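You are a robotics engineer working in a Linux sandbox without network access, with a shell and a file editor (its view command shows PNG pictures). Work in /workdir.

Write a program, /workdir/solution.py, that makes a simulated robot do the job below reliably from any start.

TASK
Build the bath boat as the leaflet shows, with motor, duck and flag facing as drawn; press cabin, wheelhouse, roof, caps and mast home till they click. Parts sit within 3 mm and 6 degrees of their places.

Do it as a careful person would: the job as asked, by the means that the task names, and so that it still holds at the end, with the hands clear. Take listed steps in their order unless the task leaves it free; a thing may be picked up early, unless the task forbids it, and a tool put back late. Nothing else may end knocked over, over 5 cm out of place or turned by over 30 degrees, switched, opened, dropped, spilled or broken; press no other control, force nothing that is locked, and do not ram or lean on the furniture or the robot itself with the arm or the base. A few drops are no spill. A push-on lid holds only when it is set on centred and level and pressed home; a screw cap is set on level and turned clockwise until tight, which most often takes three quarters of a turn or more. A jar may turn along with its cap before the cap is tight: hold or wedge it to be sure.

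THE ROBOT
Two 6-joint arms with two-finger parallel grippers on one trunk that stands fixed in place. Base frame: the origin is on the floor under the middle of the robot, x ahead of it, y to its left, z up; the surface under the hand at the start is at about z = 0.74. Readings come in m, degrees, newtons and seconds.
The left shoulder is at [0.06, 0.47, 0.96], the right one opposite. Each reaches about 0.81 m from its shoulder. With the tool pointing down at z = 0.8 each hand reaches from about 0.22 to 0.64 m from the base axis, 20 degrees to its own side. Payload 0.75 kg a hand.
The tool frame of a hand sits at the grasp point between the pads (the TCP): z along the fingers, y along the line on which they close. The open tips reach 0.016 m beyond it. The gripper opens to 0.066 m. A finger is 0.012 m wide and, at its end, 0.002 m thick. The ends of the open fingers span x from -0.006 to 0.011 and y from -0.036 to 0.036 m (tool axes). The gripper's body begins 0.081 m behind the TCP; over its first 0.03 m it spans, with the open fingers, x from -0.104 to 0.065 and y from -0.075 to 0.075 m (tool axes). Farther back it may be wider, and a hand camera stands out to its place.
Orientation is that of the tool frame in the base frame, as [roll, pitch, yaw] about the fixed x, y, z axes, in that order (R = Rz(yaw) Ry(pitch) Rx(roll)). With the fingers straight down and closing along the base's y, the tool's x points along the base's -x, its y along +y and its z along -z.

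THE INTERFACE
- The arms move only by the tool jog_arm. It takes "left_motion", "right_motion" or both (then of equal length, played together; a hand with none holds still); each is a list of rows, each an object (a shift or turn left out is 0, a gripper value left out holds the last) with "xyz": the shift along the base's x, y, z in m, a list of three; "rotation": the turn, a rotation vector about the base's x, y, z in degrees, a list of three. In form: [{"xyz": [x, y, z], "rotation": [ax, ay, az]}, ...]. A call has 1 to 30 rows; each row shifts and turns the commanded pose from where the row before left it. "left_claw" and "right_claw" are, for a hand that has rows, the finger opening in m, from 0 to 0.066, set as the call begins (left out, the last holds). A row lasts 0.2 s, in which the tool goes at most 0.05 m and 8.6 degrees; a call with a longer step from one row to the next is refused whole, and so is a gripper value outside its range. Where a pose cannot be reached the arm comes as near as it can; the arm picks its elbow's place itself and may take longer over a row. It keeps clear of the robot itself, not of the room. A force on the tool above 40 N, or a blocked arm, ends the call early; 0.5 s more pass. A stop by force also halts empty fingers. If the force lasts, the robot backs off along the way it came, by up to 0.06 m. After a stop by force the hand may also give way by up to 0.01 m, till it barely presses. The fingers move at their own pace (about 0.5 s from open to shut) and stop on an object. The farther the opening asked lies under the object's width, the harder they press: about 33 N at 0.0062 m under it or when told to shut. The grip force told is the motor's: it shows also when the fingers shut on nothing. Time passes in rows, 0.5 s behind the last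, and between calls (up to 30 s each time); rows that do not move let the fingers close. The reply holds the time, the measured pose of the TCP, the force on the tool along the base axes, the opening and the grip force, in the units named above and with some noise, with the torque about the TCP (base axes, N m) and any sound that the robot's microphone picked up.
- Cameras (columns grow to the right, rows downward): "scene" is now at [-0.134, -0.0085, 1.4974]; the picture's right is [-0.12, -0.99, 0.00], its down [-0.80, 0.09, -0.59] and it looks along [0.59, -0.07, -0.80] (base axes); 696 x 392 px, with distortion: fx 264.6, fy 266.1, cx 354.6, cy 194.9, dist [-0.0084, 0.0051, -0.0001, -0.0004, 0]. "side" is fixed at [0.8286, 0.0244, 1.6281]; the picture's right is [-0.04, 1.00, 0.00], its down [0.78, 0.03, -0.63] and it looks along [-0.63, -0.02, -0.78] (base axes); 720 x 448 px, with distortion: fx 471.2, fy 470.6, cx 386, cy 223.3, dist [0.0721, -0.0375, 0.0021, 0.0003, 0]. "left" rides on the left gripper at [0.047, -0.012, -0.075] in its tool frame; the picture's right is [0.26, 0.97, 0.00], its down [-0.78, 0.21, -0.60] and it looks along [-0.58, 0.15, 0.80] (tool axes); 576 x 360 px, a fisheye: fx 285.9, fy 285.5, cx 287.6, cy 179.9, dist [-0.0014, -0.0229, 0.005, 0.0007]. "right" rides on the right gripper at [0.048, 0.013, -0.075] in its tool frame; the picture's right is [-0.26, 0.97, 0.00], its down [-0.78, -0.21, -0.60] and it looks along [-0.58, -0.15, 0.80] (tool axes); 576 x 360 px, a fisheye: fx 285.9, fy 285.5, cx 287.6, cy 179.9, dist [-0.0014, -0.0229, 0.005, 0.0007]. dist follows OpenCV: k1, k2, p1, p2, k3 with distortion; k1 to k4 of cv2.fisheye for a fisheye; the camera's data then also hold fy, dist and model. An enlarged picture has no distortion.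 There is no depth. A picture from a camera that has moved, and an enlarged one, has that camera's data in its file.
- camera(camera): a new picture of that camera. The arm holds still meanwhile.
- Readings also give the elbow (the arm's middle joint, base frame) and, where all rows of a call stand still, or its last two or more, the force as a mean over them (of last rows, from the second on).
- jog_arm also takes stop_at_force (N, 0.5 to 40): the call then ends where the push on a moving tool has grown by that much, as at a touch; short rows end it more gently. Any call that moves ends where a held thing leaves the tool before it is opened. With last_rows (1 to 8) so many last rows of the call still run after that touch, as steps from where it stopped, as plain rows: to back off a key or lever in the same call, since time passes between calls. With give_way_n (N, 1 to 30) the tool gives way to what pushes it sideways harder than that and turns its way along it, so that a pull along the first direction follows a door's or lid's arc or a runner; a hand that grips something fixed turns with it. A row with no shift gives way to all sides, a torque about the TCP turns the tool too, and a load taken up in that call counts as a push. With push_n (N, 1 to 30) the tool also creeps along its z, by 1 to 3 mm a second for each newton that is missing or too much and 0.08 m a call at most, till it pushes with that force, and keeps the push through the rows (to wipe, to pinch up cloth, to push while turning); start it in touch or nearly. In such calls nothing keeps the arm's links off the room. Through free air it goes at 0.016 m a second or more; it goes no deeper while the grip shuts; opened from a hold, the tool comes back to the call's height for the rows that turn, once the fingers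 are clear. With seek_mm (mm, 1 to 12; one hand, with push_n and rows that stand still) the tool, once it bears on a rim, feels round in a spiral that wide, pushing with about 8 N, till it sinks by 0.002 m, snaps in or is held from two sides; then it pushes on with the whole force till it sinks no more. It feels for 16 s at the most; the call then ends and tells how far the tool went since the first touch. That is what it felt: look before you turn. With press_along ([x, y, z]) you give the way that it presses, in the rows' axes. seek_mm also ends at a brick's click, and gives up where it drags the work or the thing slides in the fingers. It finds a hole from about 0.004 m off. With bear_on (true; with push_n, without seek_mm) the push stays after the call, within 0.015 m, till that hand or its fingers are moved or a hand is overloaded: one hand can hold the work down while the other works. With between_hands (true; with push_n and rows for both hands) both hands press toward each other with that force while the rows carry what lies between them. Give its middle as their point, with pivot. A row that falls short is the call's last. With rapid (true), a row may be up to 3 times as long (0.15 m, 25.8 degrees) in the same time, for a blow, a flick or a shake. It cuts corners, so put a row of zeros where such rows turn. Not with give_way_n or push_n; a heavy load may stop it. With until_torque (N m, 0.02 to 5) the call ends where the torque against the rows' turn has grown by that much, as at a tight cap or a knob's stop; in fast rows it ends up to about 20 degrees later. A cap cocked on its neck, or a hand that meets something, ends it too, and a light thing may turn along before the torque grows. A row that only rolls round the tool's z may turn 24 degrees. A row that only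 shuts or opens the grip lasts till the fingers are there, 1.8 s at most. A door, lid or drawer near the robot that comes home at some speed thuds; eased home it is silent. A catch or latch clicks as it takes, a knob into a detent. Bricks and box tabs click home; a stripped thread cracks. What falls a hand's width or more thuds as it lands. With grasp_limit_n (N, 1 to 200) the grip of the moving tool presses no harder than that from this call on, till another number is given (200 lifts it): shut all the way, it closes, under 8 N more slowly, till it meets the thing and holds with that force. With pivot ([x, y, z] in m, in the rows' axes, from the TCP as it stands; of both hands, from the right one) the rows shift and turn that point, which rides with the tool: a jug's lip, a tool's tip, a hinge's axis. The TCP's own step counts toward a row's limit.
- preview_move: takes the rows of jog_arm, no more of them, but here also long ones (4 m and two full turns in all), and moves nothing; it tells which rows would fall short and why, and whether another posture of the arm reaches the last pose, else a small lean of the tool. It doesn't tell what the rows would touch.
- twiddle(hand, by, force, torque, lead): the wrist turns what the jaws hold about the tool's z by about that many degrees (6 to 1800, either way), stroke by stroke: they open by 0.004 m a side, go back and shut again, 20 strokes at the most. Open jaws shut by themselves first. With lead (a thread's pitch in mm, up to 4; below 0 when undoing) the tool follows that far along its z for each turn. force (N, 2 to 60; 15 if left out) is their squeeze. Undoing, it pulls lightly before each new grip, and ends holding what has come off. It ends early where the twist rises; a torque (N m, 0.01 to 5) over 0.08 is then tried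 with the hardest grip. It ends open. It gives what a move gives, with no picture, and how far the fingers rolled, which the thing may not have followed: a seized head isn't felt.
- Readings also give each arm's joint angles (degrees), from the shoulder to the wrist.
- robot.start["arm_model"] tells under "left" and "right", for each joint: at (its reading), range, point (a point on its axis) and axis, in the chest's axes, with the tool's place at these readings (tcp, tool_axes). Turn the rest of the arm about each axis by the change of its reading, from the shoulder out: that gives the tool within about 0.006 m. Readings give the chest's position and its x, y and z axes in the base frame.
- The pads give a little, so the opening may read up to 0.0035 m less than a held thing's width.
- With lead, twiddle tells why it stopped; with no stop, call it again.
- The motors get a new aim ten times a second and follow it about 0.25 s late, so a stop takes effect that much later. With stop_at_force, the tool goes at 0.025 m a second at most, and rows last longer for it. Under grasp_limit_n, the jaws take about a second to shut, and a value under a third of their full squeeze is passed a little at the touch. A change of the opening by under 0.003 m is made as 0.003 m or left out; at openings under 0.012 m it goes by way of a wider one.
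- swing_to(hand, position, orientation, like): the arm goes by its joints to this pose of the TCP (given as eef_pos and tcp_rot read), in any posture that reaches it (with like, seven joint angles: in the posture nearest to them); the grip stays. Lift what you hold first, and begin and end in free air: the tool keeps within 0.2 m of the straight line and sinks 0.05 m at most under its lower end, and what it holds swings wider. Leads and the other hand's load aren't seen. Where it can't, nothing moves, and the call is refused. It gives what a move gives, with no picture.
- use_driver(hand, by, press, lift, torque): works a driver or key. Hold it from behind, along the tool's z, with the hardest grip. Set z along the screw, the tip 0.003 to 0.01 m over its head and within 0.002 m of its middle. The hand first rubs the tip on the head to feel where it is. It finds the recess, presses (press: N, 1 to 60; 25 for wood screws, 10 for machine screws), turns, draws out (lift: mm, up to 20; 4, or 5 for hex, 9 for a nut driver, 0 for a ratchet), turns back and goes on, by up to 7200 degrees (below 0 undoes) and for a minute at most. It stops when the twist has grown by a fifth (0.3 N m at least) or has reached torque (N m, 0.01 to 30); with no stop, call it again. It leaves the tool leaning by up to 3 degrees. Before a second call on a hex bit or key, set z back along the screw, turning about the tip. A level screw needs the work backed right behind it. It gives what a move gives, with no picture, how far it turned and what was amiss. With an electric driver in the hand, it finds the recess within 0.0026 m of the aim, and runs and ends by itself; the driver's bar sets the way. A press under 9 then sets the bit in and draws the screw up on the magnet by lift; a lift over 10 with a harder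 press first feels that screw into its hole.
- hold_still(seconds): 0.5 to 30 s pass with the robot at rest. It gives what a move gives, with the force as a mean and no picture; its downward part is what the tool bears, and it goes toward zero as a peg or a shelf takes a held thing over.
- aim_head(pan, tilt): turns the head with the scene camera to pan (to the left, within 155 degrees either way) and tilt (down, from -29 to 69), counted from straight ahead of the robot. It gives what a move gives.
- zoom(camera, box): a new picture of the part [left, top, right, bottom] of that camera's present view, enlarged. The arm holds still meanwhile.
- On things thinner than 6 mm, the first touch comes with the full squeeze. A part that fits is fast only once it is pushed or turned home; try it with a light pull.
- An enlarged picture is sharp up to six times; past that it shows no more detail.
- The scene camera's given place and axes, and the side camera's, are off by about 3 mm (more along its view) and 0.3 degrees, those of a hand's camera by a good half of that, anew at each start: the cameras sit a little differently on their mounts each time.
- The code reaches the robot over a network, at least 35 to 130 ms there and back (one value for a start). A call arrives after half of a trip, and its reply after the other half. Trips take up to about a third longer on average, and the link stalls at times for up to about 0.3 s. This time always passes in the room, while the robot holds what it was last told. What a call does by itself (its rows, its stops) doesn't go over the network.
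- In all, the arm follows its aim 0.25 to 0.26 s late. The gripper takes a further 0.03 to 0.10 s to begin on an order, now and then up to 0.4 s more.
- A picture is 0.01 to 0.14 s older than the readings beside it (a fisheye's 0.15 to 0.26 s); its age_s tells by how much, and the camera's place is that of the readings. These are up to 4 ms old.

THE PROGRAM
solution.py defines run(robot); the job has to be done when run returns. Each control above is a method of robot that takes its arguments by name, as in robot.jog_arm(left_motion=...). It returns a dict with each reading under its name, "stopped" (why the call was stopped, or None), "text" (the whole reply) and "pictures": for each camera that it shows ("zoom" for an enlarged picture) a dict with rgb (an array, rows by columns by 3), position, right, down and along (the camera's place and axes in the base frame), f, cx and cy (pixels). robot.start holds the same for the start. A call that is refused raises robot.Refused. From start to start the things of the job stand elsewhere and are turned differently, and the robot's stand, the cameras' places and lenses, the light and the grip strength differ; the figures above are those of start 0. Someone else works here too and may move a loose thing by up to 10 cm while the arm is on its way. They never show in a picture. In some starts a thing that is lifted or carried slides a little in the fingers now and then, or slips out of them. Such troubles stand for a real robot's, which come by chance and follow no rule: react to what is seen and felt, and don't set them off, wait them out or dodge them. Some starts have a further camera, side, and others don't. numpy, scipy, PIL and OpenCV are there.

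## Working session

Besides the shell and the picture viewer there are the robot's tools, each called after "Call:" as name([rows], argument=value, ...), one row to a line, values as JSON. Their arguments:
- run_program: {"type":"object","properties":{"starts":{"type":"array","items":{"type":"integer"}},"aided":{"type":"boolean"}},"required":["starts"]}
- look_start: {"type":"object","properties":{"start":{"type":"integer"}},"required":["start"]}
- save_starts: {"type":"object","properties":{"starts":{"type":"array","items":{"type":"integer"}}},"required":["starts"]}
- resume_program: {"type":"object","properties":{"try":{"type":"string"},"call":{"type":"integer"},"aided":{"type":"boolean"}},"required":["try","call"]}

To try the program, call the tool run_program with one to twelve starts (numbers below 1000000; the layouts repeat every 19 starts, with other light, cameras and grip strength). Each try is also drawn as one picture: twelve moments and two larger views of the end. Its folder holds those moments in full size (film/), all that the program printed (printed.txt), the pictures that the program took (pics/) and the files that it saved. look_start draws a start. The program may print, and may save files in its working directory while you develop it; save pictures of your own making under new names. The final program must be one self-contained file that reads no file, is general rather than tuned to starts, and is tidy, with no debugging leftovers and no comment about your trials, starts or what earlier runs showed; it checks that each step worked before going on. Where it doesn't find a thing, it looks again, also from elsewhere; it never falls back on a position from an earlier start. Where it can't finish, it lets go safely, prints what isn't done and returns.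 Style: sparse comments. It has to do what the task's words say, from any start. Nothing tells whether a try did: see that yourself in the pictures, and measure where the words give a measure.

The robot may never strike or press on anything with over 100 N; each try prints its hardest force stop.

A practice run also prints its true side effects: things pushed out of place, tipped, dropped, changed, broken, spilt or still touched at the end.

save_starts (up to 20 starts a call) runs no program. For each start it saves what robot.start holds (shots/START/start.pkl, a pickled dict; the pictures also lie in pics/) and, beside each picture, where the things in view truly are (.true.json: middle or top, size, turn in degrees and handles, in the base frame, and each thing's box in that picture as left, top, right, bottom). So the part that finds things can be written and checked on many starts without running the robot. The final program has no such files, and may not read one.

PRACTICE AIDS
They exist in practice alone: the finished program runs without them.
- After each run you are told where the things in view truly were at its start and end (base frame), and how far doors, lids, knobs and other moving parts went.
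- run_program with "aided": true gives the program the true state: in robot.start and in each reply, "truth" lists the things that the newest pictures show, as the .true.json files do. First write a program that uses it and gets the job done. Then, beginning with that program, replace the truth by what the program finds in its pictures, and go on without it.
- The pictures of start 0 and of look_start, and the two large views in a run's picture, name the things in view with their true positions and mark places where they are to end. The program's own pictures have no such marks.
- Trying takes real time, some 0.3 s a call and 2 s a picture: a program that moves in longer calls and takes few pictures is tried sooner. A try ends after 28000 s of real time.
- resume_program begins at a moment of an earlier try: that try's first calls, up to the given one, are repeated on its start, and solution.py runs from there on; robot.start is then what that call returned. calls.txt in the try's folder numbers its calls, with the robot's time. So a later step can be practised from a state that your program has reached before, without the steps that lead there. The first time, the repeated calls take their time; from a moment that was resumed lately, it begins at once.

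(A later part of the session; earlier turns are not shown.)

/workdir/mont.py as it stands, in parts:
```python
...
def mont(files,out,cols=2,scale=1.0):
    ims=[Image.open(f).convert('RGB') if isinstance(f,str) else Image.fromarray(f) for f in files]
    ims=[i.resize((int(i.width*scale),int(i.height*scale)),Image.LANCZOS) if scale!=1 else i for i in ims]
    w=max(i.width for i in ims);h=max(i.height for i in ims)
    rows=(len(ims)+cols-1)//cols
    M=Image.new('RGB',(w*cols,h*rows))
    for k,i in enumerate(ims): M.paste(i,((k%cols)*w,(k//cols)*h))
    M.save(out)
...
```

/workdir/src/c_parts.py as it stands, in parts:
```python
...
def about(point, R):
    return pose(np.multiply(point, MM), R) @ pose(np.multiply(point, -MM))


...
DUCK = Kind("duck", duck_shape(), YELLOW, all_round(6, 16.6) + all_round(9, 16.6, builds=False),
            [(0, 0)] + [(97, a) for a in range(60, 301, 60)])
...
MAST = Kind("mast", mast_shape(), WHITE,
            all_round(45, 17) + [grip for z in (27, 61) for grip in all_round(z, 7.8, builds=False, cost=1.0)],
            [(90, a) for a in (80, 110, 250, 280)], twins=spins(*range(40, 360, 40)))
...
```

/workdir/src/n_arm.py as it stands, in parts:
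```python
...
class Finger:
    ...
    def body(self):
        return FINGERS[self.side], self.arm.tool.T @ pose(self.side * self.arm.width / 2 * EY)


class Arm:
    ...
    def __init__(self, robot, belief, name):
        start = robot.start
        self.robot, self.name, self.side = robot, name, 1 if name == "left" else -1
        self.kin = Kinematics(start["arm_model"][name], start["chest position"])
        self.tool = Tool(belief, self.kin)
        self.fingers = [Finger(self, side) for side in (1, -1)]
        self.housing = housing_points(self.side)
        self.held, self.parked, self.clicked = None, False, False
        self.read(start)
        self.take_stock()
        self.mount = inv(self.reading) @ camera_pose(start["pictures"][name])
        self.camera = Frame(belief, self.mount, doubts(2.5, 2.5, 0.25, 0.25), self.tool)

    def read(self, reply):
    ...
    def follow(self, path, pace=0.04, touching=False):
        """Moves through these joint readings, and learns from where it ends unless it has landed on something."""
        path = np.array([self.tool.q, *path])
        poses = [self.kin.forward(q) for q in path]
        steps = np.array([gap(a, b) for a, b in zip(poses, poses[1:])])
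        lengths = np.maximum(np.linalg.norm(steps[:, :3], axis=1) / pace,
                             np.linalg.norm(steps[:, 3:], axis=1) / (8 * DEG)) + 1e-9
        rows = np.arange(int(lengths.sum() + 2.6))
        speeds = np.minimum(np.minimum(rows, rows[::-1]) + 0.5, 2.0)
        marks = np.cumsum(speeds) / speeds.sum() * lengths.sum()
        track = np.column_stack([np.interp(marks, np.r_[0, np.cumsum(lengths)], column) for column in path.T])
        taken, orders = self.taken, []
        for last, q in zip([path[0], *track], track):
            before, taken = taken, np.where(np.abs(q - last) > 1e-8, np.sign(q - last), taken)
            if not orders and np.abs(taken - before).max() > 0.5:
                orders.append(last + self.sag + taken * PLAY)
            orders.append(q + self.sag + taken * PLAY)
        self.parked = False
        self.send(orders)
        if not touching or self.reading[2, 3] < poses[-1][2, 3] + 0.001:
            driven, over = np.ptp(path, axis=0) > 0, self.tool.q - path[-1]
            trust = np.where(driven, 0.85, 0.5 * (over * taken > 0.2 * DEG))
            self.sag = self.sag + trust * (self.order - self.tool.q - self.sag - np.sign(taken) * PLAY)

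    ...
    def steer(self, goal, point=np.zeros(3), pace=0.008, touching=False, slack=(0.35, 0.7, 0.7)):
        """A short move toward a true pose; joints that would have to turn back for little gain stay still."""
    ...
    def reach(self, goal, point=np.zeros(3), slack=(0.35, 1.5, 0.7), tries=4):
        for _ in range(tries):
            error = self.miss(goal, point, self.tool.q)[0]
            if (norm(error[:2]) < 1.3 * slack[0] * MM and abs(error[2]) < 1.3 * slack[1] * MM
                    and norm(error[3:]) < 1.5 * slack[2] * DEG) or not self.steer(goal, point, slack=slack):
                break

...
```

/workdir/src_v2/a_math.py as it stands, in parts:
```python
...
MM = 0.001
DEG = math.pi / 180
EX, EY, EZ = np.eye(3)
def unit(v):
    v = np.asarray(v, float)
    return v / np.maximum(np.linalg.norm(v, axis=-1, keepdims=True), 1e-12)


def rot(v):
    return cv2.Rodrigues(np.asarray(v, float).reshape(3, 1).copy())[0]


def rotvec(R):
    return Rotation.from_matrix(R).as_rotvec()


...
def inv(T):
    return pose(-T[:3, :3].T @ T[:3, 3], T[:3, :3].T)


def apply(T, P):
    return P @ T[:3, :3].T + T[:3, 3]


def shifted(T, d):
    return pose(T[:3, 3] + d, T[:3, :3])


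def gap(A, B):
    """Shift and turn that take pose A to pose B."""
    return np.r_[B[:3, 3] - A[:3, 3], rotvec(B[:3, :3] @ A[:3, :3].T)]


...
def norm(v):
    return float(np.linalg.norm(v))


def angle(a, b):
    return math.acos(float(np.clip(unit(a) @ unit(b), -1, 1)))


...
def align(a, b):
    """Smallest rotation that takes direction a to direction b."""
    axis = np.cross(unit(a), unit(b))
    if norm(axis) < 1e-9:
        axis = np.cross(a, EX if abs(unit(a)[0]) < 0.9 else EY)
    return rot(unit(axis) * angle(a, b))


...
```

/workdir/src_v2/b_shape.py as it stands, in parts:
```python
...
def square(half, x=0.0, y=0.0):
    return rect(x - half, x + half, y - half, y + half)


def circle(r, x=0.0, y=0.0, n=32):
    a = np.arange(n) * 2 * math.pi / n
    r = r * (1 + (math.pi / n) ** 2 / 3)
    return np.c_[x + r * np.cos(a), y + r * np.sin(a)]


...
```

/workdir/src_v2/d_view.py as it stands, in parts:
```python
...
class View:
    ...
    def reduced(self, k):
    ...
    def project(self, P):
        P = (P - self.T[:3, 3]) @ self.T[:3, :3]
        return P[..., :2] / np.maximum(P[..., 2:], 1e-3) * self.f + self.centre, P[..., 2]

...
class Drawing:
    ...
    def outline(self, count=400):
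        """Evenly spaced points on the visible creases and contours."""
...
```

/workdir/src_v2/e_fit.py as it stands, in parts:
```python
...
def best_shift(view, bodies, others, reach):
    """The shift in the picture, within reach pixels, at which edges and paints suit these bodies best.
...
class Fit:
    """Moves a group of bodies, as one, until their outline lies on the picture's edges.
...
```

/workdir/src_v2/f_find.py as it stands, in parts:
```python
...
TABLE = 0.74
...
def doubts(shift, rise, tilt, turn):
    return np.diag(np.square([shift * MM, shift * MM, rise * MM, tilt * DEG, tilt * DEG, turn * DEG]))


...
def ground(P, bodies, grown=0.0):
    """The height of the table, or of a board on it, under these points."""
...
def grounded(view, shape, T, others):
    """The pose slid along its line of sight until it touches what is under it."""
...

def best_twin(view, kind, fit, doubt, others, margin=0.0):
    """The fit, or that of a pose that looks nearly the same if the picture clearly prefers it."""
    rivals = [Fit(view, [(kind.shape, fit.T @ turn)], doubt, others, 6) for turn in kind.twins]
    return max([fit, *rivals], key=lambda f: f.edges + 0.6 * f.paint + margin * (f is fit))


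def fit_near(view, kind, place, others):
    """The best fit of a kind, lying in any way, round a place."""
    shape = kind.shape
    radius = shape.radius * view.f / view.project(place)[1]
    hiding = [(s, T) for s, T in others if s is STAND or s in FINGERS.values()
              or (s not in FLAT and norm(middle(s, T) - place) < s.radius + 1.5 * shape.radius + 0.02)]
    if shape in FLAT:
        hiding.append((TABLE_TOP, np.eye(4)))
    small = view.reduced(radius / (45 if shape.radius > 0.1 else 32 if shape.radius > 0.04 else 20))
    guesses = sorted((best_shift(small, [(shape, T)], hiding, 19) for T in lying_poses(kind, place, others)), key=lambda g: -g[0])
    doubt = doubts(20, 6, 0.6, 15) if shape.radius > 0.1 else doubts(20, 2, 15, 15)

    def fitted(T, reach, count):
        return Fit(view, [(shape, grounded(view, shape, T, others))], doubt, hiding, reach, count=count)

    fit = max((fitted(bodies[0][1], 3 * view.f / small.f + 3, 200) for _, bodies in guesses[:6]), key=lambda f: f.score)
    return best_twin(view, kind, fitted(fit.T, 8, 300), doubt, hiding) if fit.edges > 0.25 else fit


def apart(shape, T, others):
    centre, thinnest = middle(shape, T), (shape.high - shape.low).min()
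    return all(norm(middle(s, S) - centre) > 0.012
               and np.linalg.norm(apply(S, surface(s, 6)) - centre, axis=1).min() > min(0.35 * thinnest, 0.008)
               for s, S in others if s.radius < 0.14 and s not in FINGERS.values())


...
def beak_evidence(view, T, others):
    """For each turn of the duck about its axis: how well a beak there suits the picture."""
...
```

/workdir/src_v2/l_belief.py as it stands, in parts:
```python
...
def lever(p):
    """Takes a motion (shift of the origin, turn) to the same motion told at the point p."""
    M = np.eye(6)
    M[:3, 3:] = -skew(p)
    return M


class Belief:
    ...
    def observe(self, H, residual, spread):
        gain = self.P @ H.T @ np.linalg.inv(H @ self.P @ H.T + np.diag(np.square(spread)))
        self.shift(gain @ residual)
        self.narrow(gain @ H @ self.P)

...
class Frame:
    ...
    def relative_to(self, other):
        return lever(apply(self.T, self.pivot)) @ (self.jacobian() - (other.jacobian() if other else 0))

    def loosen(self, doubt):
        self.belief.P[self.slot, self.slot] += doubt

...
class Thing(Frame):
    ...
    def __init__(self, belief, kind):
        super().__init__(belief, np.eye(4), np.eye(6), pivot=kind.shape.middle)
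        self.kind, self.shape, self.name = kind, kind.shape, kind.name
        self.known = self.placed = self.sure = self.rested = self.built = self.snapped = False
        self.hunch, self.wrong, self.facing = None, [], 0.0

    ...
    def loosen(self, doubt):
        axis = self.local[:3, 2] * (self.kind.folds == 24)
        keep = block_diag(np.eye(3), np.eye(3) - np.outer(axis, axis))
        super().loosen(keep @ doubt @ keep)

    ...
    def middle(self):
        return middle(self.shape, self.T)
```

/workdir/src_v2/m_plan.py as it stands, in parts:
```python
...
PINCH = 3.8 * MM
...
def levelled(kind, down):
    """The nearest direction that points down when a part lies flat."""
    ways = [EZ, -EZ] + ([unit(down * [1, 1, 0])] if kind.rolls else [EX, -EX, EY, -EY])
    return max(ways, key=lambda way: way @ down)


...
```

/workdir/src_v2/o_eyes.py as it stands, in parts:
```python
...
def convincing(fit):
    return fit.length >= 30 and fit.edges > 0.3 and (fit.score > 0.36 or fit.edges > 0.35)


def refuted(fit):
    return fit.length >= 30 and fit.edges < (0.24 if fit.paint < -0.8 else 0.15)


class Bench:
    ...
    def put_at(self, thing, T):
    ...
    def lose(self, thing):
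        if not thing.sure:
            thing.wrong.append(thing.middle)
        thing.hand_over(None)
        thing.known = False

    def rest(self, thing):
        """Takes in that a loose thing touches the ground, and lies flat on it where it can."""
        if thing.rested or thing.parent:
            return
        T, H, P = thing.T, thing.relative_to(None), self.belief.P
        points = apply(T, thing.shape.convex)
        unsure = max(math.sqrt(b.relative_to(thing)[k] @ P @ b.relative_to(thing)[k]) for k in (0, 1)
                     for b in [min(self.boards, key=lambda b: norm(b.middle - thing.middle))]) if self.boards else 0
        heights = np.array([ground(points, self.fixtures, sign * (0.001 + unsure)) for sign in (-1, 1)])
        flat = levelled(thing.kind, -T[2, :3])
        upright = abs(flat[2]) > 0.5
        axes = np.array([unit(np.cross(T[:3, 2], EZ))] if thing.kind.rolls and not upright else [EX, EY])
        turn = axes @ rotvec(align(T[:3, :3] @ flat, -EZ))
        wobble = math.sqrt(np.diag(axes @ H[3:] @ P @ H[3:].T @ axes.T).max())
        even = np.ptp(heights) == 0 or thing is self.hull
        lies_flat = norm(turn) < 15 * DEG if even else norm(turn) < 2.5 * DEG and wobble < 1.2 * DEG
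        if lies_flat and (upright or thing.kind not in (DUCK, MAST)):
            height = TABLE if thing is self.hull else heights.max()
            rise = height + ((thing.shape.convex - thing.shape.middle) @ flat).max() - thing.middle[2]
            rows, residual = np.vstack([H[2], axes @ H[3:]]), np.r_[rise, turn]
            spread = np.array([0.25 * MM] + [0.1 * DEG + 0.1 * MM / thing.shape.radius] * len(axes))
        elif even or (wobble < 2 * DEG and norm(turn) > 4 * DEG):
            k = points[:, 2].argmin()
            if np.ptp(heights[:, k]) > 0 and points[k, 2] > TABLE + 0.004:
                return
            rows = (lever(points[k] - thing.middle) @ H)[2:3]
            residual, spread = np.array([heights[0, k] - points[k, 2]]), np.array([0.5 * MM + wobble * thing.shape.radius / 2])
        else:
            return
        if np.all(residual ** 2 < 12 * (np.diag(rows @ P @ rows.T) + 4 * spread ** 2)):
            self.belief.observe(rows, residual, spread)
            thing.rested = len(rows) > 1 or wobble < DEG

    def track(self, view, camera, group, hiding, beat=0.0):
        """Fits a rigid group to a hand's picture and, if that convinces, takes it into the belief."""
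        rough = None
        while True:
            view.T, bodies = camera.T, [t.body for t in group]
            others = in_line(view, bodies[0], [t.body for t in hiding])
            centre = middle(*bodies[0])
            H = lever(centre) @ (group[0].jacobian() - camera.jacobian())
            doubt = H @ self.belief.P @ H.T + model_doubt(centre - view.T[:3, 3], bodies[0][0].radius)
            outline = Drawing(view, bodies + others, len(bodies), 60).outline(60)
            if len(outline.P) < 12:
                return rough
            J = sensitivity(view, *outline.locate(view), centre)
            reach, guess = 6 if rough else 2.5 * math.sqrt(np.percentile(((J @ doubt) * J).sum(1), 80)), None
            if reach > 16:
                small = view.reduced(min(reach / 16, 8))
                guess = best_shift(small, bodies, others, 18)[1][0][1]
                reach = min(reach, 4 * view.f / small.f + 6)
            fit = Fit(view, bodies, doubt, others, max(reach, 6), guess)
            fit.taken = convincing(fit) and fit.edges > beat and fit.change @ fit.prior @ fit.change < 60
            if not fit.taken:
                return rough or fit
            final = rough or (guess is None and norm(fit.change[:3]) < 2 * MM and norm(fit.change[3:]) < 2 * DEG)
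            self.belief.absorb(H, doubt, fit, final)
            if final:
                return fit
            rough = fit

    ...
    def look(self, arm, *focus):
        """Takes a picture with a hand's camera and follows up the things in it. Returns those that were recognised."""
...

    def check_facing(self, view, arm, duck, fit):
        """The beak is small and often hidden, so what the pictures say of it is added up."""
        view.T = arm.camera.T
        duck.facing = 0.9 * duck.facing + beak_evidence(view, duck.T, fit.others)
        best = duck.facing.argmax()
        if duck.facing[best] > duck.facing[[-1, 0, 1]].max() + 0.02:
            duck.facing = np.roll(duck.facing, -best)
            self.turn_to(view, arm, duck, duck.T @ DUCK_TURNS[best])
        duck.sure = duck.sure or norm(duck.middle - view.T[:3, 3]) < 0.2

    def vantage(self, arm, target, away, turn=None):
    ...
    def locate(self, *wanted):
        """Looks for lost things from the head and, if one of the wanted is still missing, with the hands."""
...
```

View /tmp/m.png

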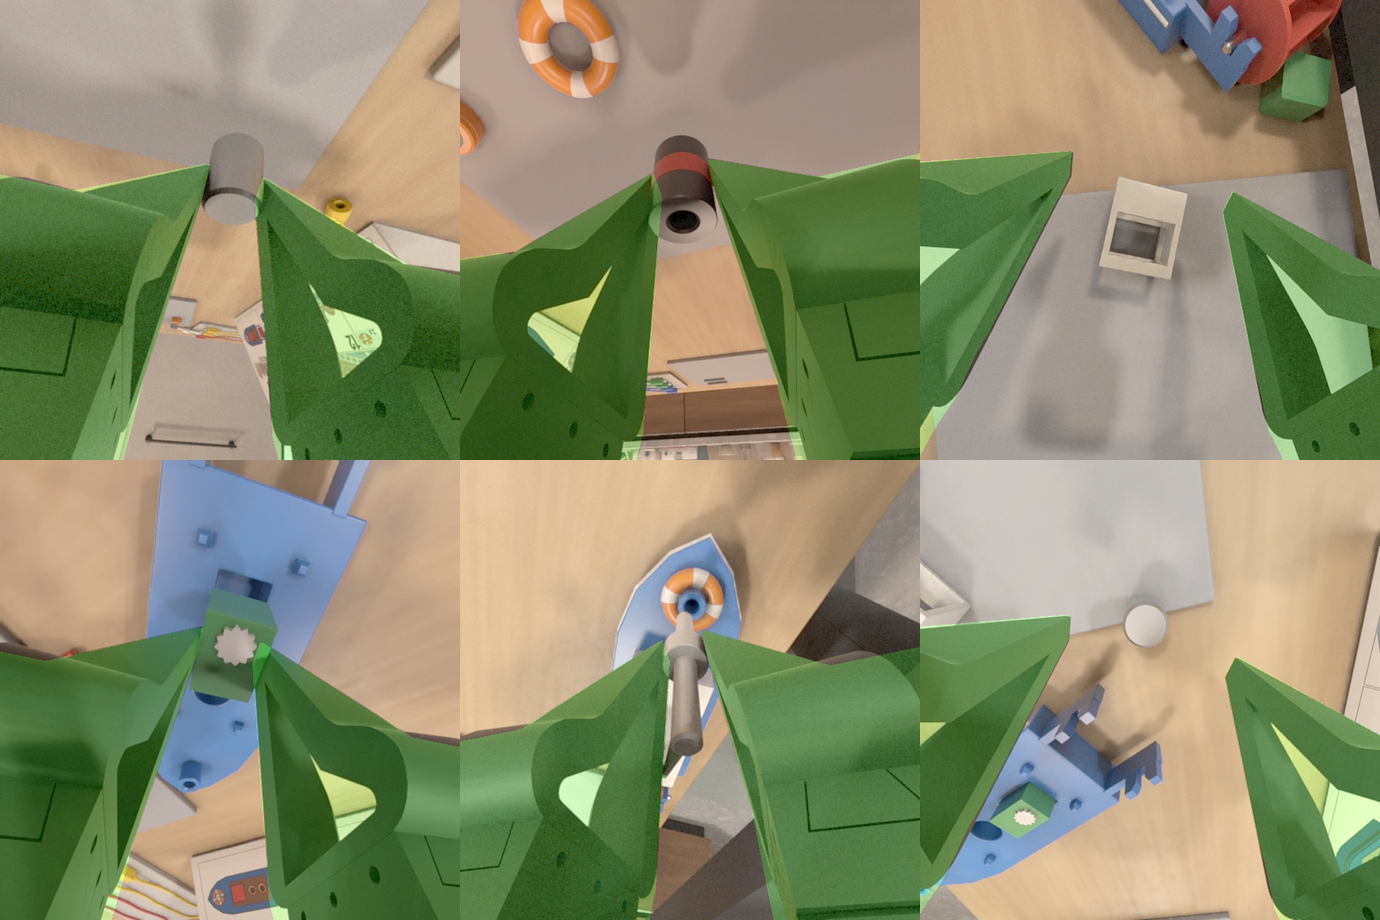

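```bash
cd /workdir && cat > ed.py <<'E'
def sub(f,a,b):
    s=open(f).read();assert s.count(a)==1,(f,a,s.count(a));open(f,'w').write(s.replace(a,b))
def between(f,a,b,new):
    s=open(f).read();i=s.index(a);j=s.index(b,i+1) if b else len(s);open(f,'w').write(s[:i]+new+s[j:])
E
python - <<'E'
from ed import *
O='src/o_eyes.py'
between(O,'    def rest(self, thing):','    def track(','''    def rest(self, thing):
        """Takes in that a loose thing touches the ground and does not sink into it."""
        if thing.parent:
            return
        margin = 0.001
        if self.boards:
            H = min(self.boards, key=lambda board: norm(board.middle - thing.middle)).relative_to(thing)[:2]
            margin += math.sqrt(np.diag(H @ self.belief.P @ H.T).max())
        if not thing.rested:
            self.settle(thing, margin)
        points = apply(thing.T, thing.shape.convex)
        sunk = (ground(points, self.fixtures, -2 * margin) - points[:, 2]).max()
        if sunk > 0.0012:
            thing.loosen(doubts(0.3, 0.5, 1, 0) * (sunk / MM) ** 2)
            self.belief.observe(thing.relative_to(None)[2:3], np.array([sunk]), [0.3 * MM])

    def settle(self, thing, margin):
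        """A thing lies flat where it can; else its lowest point is on the ground. Boards' edges are known within margin."""
        T, H, P = thing.T, thing.relative_to(None), self.belief.P
        points = apply(T, thing.shape.convex)
        heights = np.array([ground(points, self.fixtures, grown) for grown in (-margin, margin)])
        flat = levelled(thing.kind, -T[2, :3])
        upright = abs(flat[2]) > 0.5
        axes = np.array([unit(np.cross(T[:3, 2], EZ))] if thing.kind.rolls and not upright else [EX, EY])
        turn = axes @ rotvec(align(T[:3, :3] @ flat, -EZ))
        wobble = math.sqrt(np.diag(axes @ H[3:] @ P @ H[3:].T @ axes.T).max())
        even = np.ptp(heights) == 0 or thing is self.hull
        lies_flat = norm(turn) < 15 * DEG if even else norm(turn) < 2.5 * DEG and wobble < 1.2 * DEG
        if lies_flat and (upright or thing.kind not in (DUCK, MAST)):
            height = TABLE if thing is self.hull else heights.max()
            rise = height + ((thing.shape.convex - thing.shape.middle) @ flat).max() - thing.middle[2]
            rows, residual = np.vstack([H[2], axes @ H[3:]]), np.r_[rise, turn]
            spread = np.array([0.25 * MM] + [0.1 * DEG + 0.1 * MM / thing.shape.radius] * len(axes))
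        elif even or (wobble < 2 * DEG and norm(turn) > 4 * DEG):
            k = points[:, 2].argmin()
            if np.ptp(heights[:, k]) > 0 and points[k, 2] > TABLE + 0.004:
                return
            rows = (lever(points[k] - thing.middle) @ H)[2:3]
            residual, spread = heights[:1, k] - points[k, 2], np.array([0.5 * MM + wobble * thing.shape.radius / 2])
        else:
            return
        if np.all(residual ** 2 < 12 * (np.diag(rows @ P @ rows.T) + 4 * spread ** 2)):
            self.belief.observe(rows, residual, spread)
            thing.rested = len(rows) > 1 or wobble < DEG

''')
between(O,'        if not fit.taken:\n            if plain','    def check_facing','''        thing.doubted = plain and not fit.taken and refuted(fit)
        if thing.doubted and not thing.built and thing is not arm.held:
            self.lose(thing)
        if fit.taken and share > 0.7 and not thing.built:
            if wanted or not thing.sure:
                self.check_twins(view, arm, thing, fit.others)
            if thing.kind is DUCK:
                self.check_facing(view, arm, thing, fit.others)
        return fit.taken

    def find_again(self, view, arm, thing, first):
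        """Looks more widely round the place where a thing was expected."""
        group, held = self.group(thing), thing is arm.held
        hiding, beat = self.hiding(arm, group), 0.0 if convincing(first) else first.edges + 0.08
        if thing is self.hull:
            strays = [] if held else [doubts(6, 0.3, 0.3, 3), doubts(20, 0.3, 0.3, 10)]
        elif held:
            strays = [np.diag(np.square([4 * MM, MM, 4 * MM, 4 * DEG, 14 * DEG, 4 * DEG]))]
        else:
            strays = [doubts(1.5, 0.5, 0.5, 3) if thing.built else doubts(4, 3, 5, 8)]
        for doubt in strays:
            before = self.belief.P.copy()
            thing.loosen(doubt)
            fit = self.track(view, arm.camera, group, hiding, beat)
            if fit and fit.taken:
                thing.rested = False
                return fit
            self.belief.P = before
        if thing is self.hull or thing.built:
            return None
        view.T, others = arm.camera.T, [t.body for t in hiding]
        if held:
            fit = fit_in_hand(view, thing.body, arm.tool.T, first.others)
            if convincing(fit) and fit.edges > first.edges + 0.12:
                return self.turn_to(view, arm, thing, fit.T)
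        else:
            fit = fit_near(view, thing.kind, thing.middle, self.fixtures + others)
            if fit.edges > max(0.4, beat) and fit.score > 0.5 and apart(thing.shape, fit.T, others):
                self.put_at(thing, fit.T)
                return self.track(view, arm.camera, group, hiding)
        return None

    def turn_to(self, view, arm, thing, T):
        thing.local, thing.rested = thing.local @ inv(thing.T) @ T, False
        thing.loosen(doubts(1.5, 1.5, 4, 8))
        return self.track(view, arm.camera, [thing], self.hiding(arm, [thing]))

    def check_twins(self, view, arm, thing, others):
        """Tries the poses that look nearly the same, and lying flat where a thing seems to lean."""
        view.T, doubt, kind = arm.camera.T, doubts(1.5, 1.5, 4, 12), thing.kind
        fit = Fit(view, [thing.body], doubt, others, 6)
        rivals, down = [fit.T @ turn for turn in kind.twins], -thing.T[2, :3]
        if not thing.parent and angle(levelled(kind, down), down) > 3 * DEG:
            flat = thing.T @ about(thing.shape.middle / MM, align(levelled(kind, down), down))
            rivals.append(grounded(view, thing.shape, flat, self.fixtures))
        best = best_of(view, fit, rivals, doubt, 0.06 if thing.sure else 0.02)
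        if best is not fit:
            self.turn_to(view, arm, thing, best.T)
        thing.sure = thing.sure or norm(thing.middle - view.T[:3, 3]) < 0.2

''')
sub(O,'def check_facing(self, view, arm, duck, fit):','def check_facing(self, view, arm, duck, others):')
sub(O,'beak_evidence(view, duck.T, fit.others)','beak_evidence(view, duck.T, others)')
sub(O,'''        duck.sure = duck.sure or norm(duck.middle - view.T[:3, 3]) < 0.2
''','')
F='src/f_find.py'
between(F,'def best_twin','def fit_near','''def best_of(view, fit, rivals, doubt, margin=0.0):
    """The fit, or that of a rival pose if the picture clearly prefers it."""
    fits = [fit] + [Fit(view, [(fit.start[0][0], T)], doubt, fit.others, 6) for T in rivals]
    return max(fits, key=lambda f: f.edges + 0.6 * f.paint + margin * (f is fit))


''')
sub(F,'''    return best_twin(view, kind, fitted(fit.T, 8, 300), doubt, hiding) if fit.edges > 0.25 else fit
''','''    if fit.edges > 0.25:
        fit = fitted(fit.T, 8, 300)
        fit = best_of(view, fit, [fit.T @ turn for turn in kind.twins], doubt)
    return fit


def fit_in_hand(view, body, tool, others):
    """The best fit of a part that has slid or swung between the pads."""
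    shape, T = body
    small = view.reduced(shape.radius * view.f / view.project(middle(*body))[1] / 30)
    pinch = apply(tool, [PINCH, 0, 0.011]) / MM
    poses = [shifted(about(pinch, rot(tool[:3, 1] * a * DEG)) @ T, tool[:3, 2] * d * MM)
             for a in range(-40, 41, 8) for d in (-6, 0, 6)]
    guesses = sorted((best_shift(small, [(shape, P)], others, 12) for P in poses), key=lambda g: -g[0])
    return max((Fit(view, bodies, doubts(3, 3, 6, 6), others, 15) for _, bodies in guesses[:6]), key=lambda f: f.score)
''')
sub('src/l_belief.py','self.known = self.placed = self.sure = self.rested = self.built = self.snapped = False','self.known = self.placed = self.sure = self.doubted = self.rested = self.built = self.snapped = False')
N='src/n_arm.py'
sub(N,'self.held, self.parked, self.clicked = None, False, False','self.held, self.parked, self.clicked, self.landed = None, False, False, False')
sub(N,'''        if not touching or self.reading[2, 3] < poses[-1][2, 3] + 0.001:
''','''        self.landed = self.reading[2, 3] > poses[-1][2, 3] + 0.001 and (touching or self.force[2] > 14)
        if not self.landed:
''')
sub(N,'''                    and norm(error[3:]) < 1.5 * slack[2] * DEG) or not self.steer(goal, point, slack=slack):
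''','''                    and norm(error[3:]) < 1.5 * slack[2] * DEG) or not self.steer(goal, point, slack=slack) or self.landed:
''')
E
grep -n "best_twin" *.py src/*.py | head; cat > t.py <<'E'
from lk import *
import time
from mont import mont
ims=[]
for run,n in(('019_start21',24),('019_start21',26),('019_start24',38),('019_start23',114),('019_start27',163),('019_start26',139),('019_start22',64),('019_start29',299),('019_start28',40),('019_start27',65),('019_start24',125),('019_start30',27)):
    d=look(run,n);v=d['view'];body=d['bodies'][d['held']];others=d['fingers']
    f0=Fit(v,[body],doubts(.5,.5,1,1),others,6);t=time.time()
    f=fit_in_hand(v,body,d['tool'],others)
    print(run,n,d['things'][d['held']][0],f'{f0.edges:.2f} {f0.paint:.1f} -> {f.edges:.2f} {f.paint:.1f}',np.round(d['tool'][:3,:3].T@(middle(body[0],f.T)-middle(*body))*1000,1),np.round(d['tool'][:3,:3].T@gap(body[1],f.T)[3:]/DEG),round(time.time()-t,1))
    im=np.ascontiguousarray(v.rgb).copy()
    for p in v.project(f.outline.P)[0] if False else f.outline.locate(v)[1]: cv2.circle(im,(int(p[0]*16),int(p[1]*16)),14,(0,255,0),-1,cv2.LINE_AA,4)
    c=v.project(middle(*body))[0].astype(int).clip(140,v.size[0]-140);ims.append(im[c[1]-140:c[1]+140,c[0]-140:c[0]+140])
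mont(ims,'/tmp/m.png',4,1.1)
E
export OMP_NUM_THREADS=1 OPENBLAS_NUM_THREADS=1; python t.py
```

```text
solution.py:923:def best_twin(view, kind, fit, doubt, others, margin=0.0):
solution.py:945:    return best_twin(view, kind, fitted(fit.T, 8, 300), doubt, hiding) if fit.edges > 0.25 else fit
solution.py:1924:        best = best_twin(view, thing.kind, fit, doubts(1.5, 1.5, 4, 12), fit.others, 0.06 if thing.sure else 0.02)
019_start21 24 ballast 0.10 -0.9 -> 0.26 0.6 [-9.9  2.1 -1.5] [ -5. -33.  -1.] 0.2
019_start21 26 ballast 0.10 -0.9 -> 0.38 0.6 [-1.7  0.3 -5.7] [  1. -11.  -1.] 0.2
019_start24 38 ballast 0.13 -1.0 -> 0.30 -1.5 [ 1.8  0.1 -2.1] [-0. 22. -1.] 0.2
019_start23 114 wheelhouse 0.13 -1.0 -> 0.64 0.7 [ 6.4 -0.2  0.8] [ -1. -24.  -1.] 0.2
019_start27 163 wheelhouse 0.13 -0.5 -> 0.57 0.7 [ 7.   0.1 -0.1] [  1. -28.  -1.] 0.2
019_start26 139 wheelhouse 0.12 -1.0 -> 0.45 -0.5 [-3.9 -0.2 -2.2] [-1. 20. -1.] 0.2
019_start22 64 duck 0.08 -0.3 -> 0.39 2.0 [-6.4  0.3  0.3] [-3. 38. -5.] 0.2
019_start29 299 mast 0.36 -0.4 -> 0.38 -0.4 [-0.1  0.1  0.1] [ 2. -0. -0.] 0.2
019_start28 40 ballast 0.29 -1.0 -> 0.32 0.3 [-8.7  1.9  9.5] [  0. -20.   1.] 0.2
019_start27 65 duck 0.08 -0.4 -> 0.31 1.5 [-3.8 -0.  -1.9] [-1. 40. -1.] 0.2
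019_start24 125 wheelhouse 0.15 -0.0 -> 0.57 0.7 [5.9 0.  0.5] [  0. -26.  -1.] 0.2
019_start30 27 ballast 0.34 -1.3 -> 0.15 0.5 [-14.8   3.3   2.8] [ -7. -56.  -1.] 0.2
```

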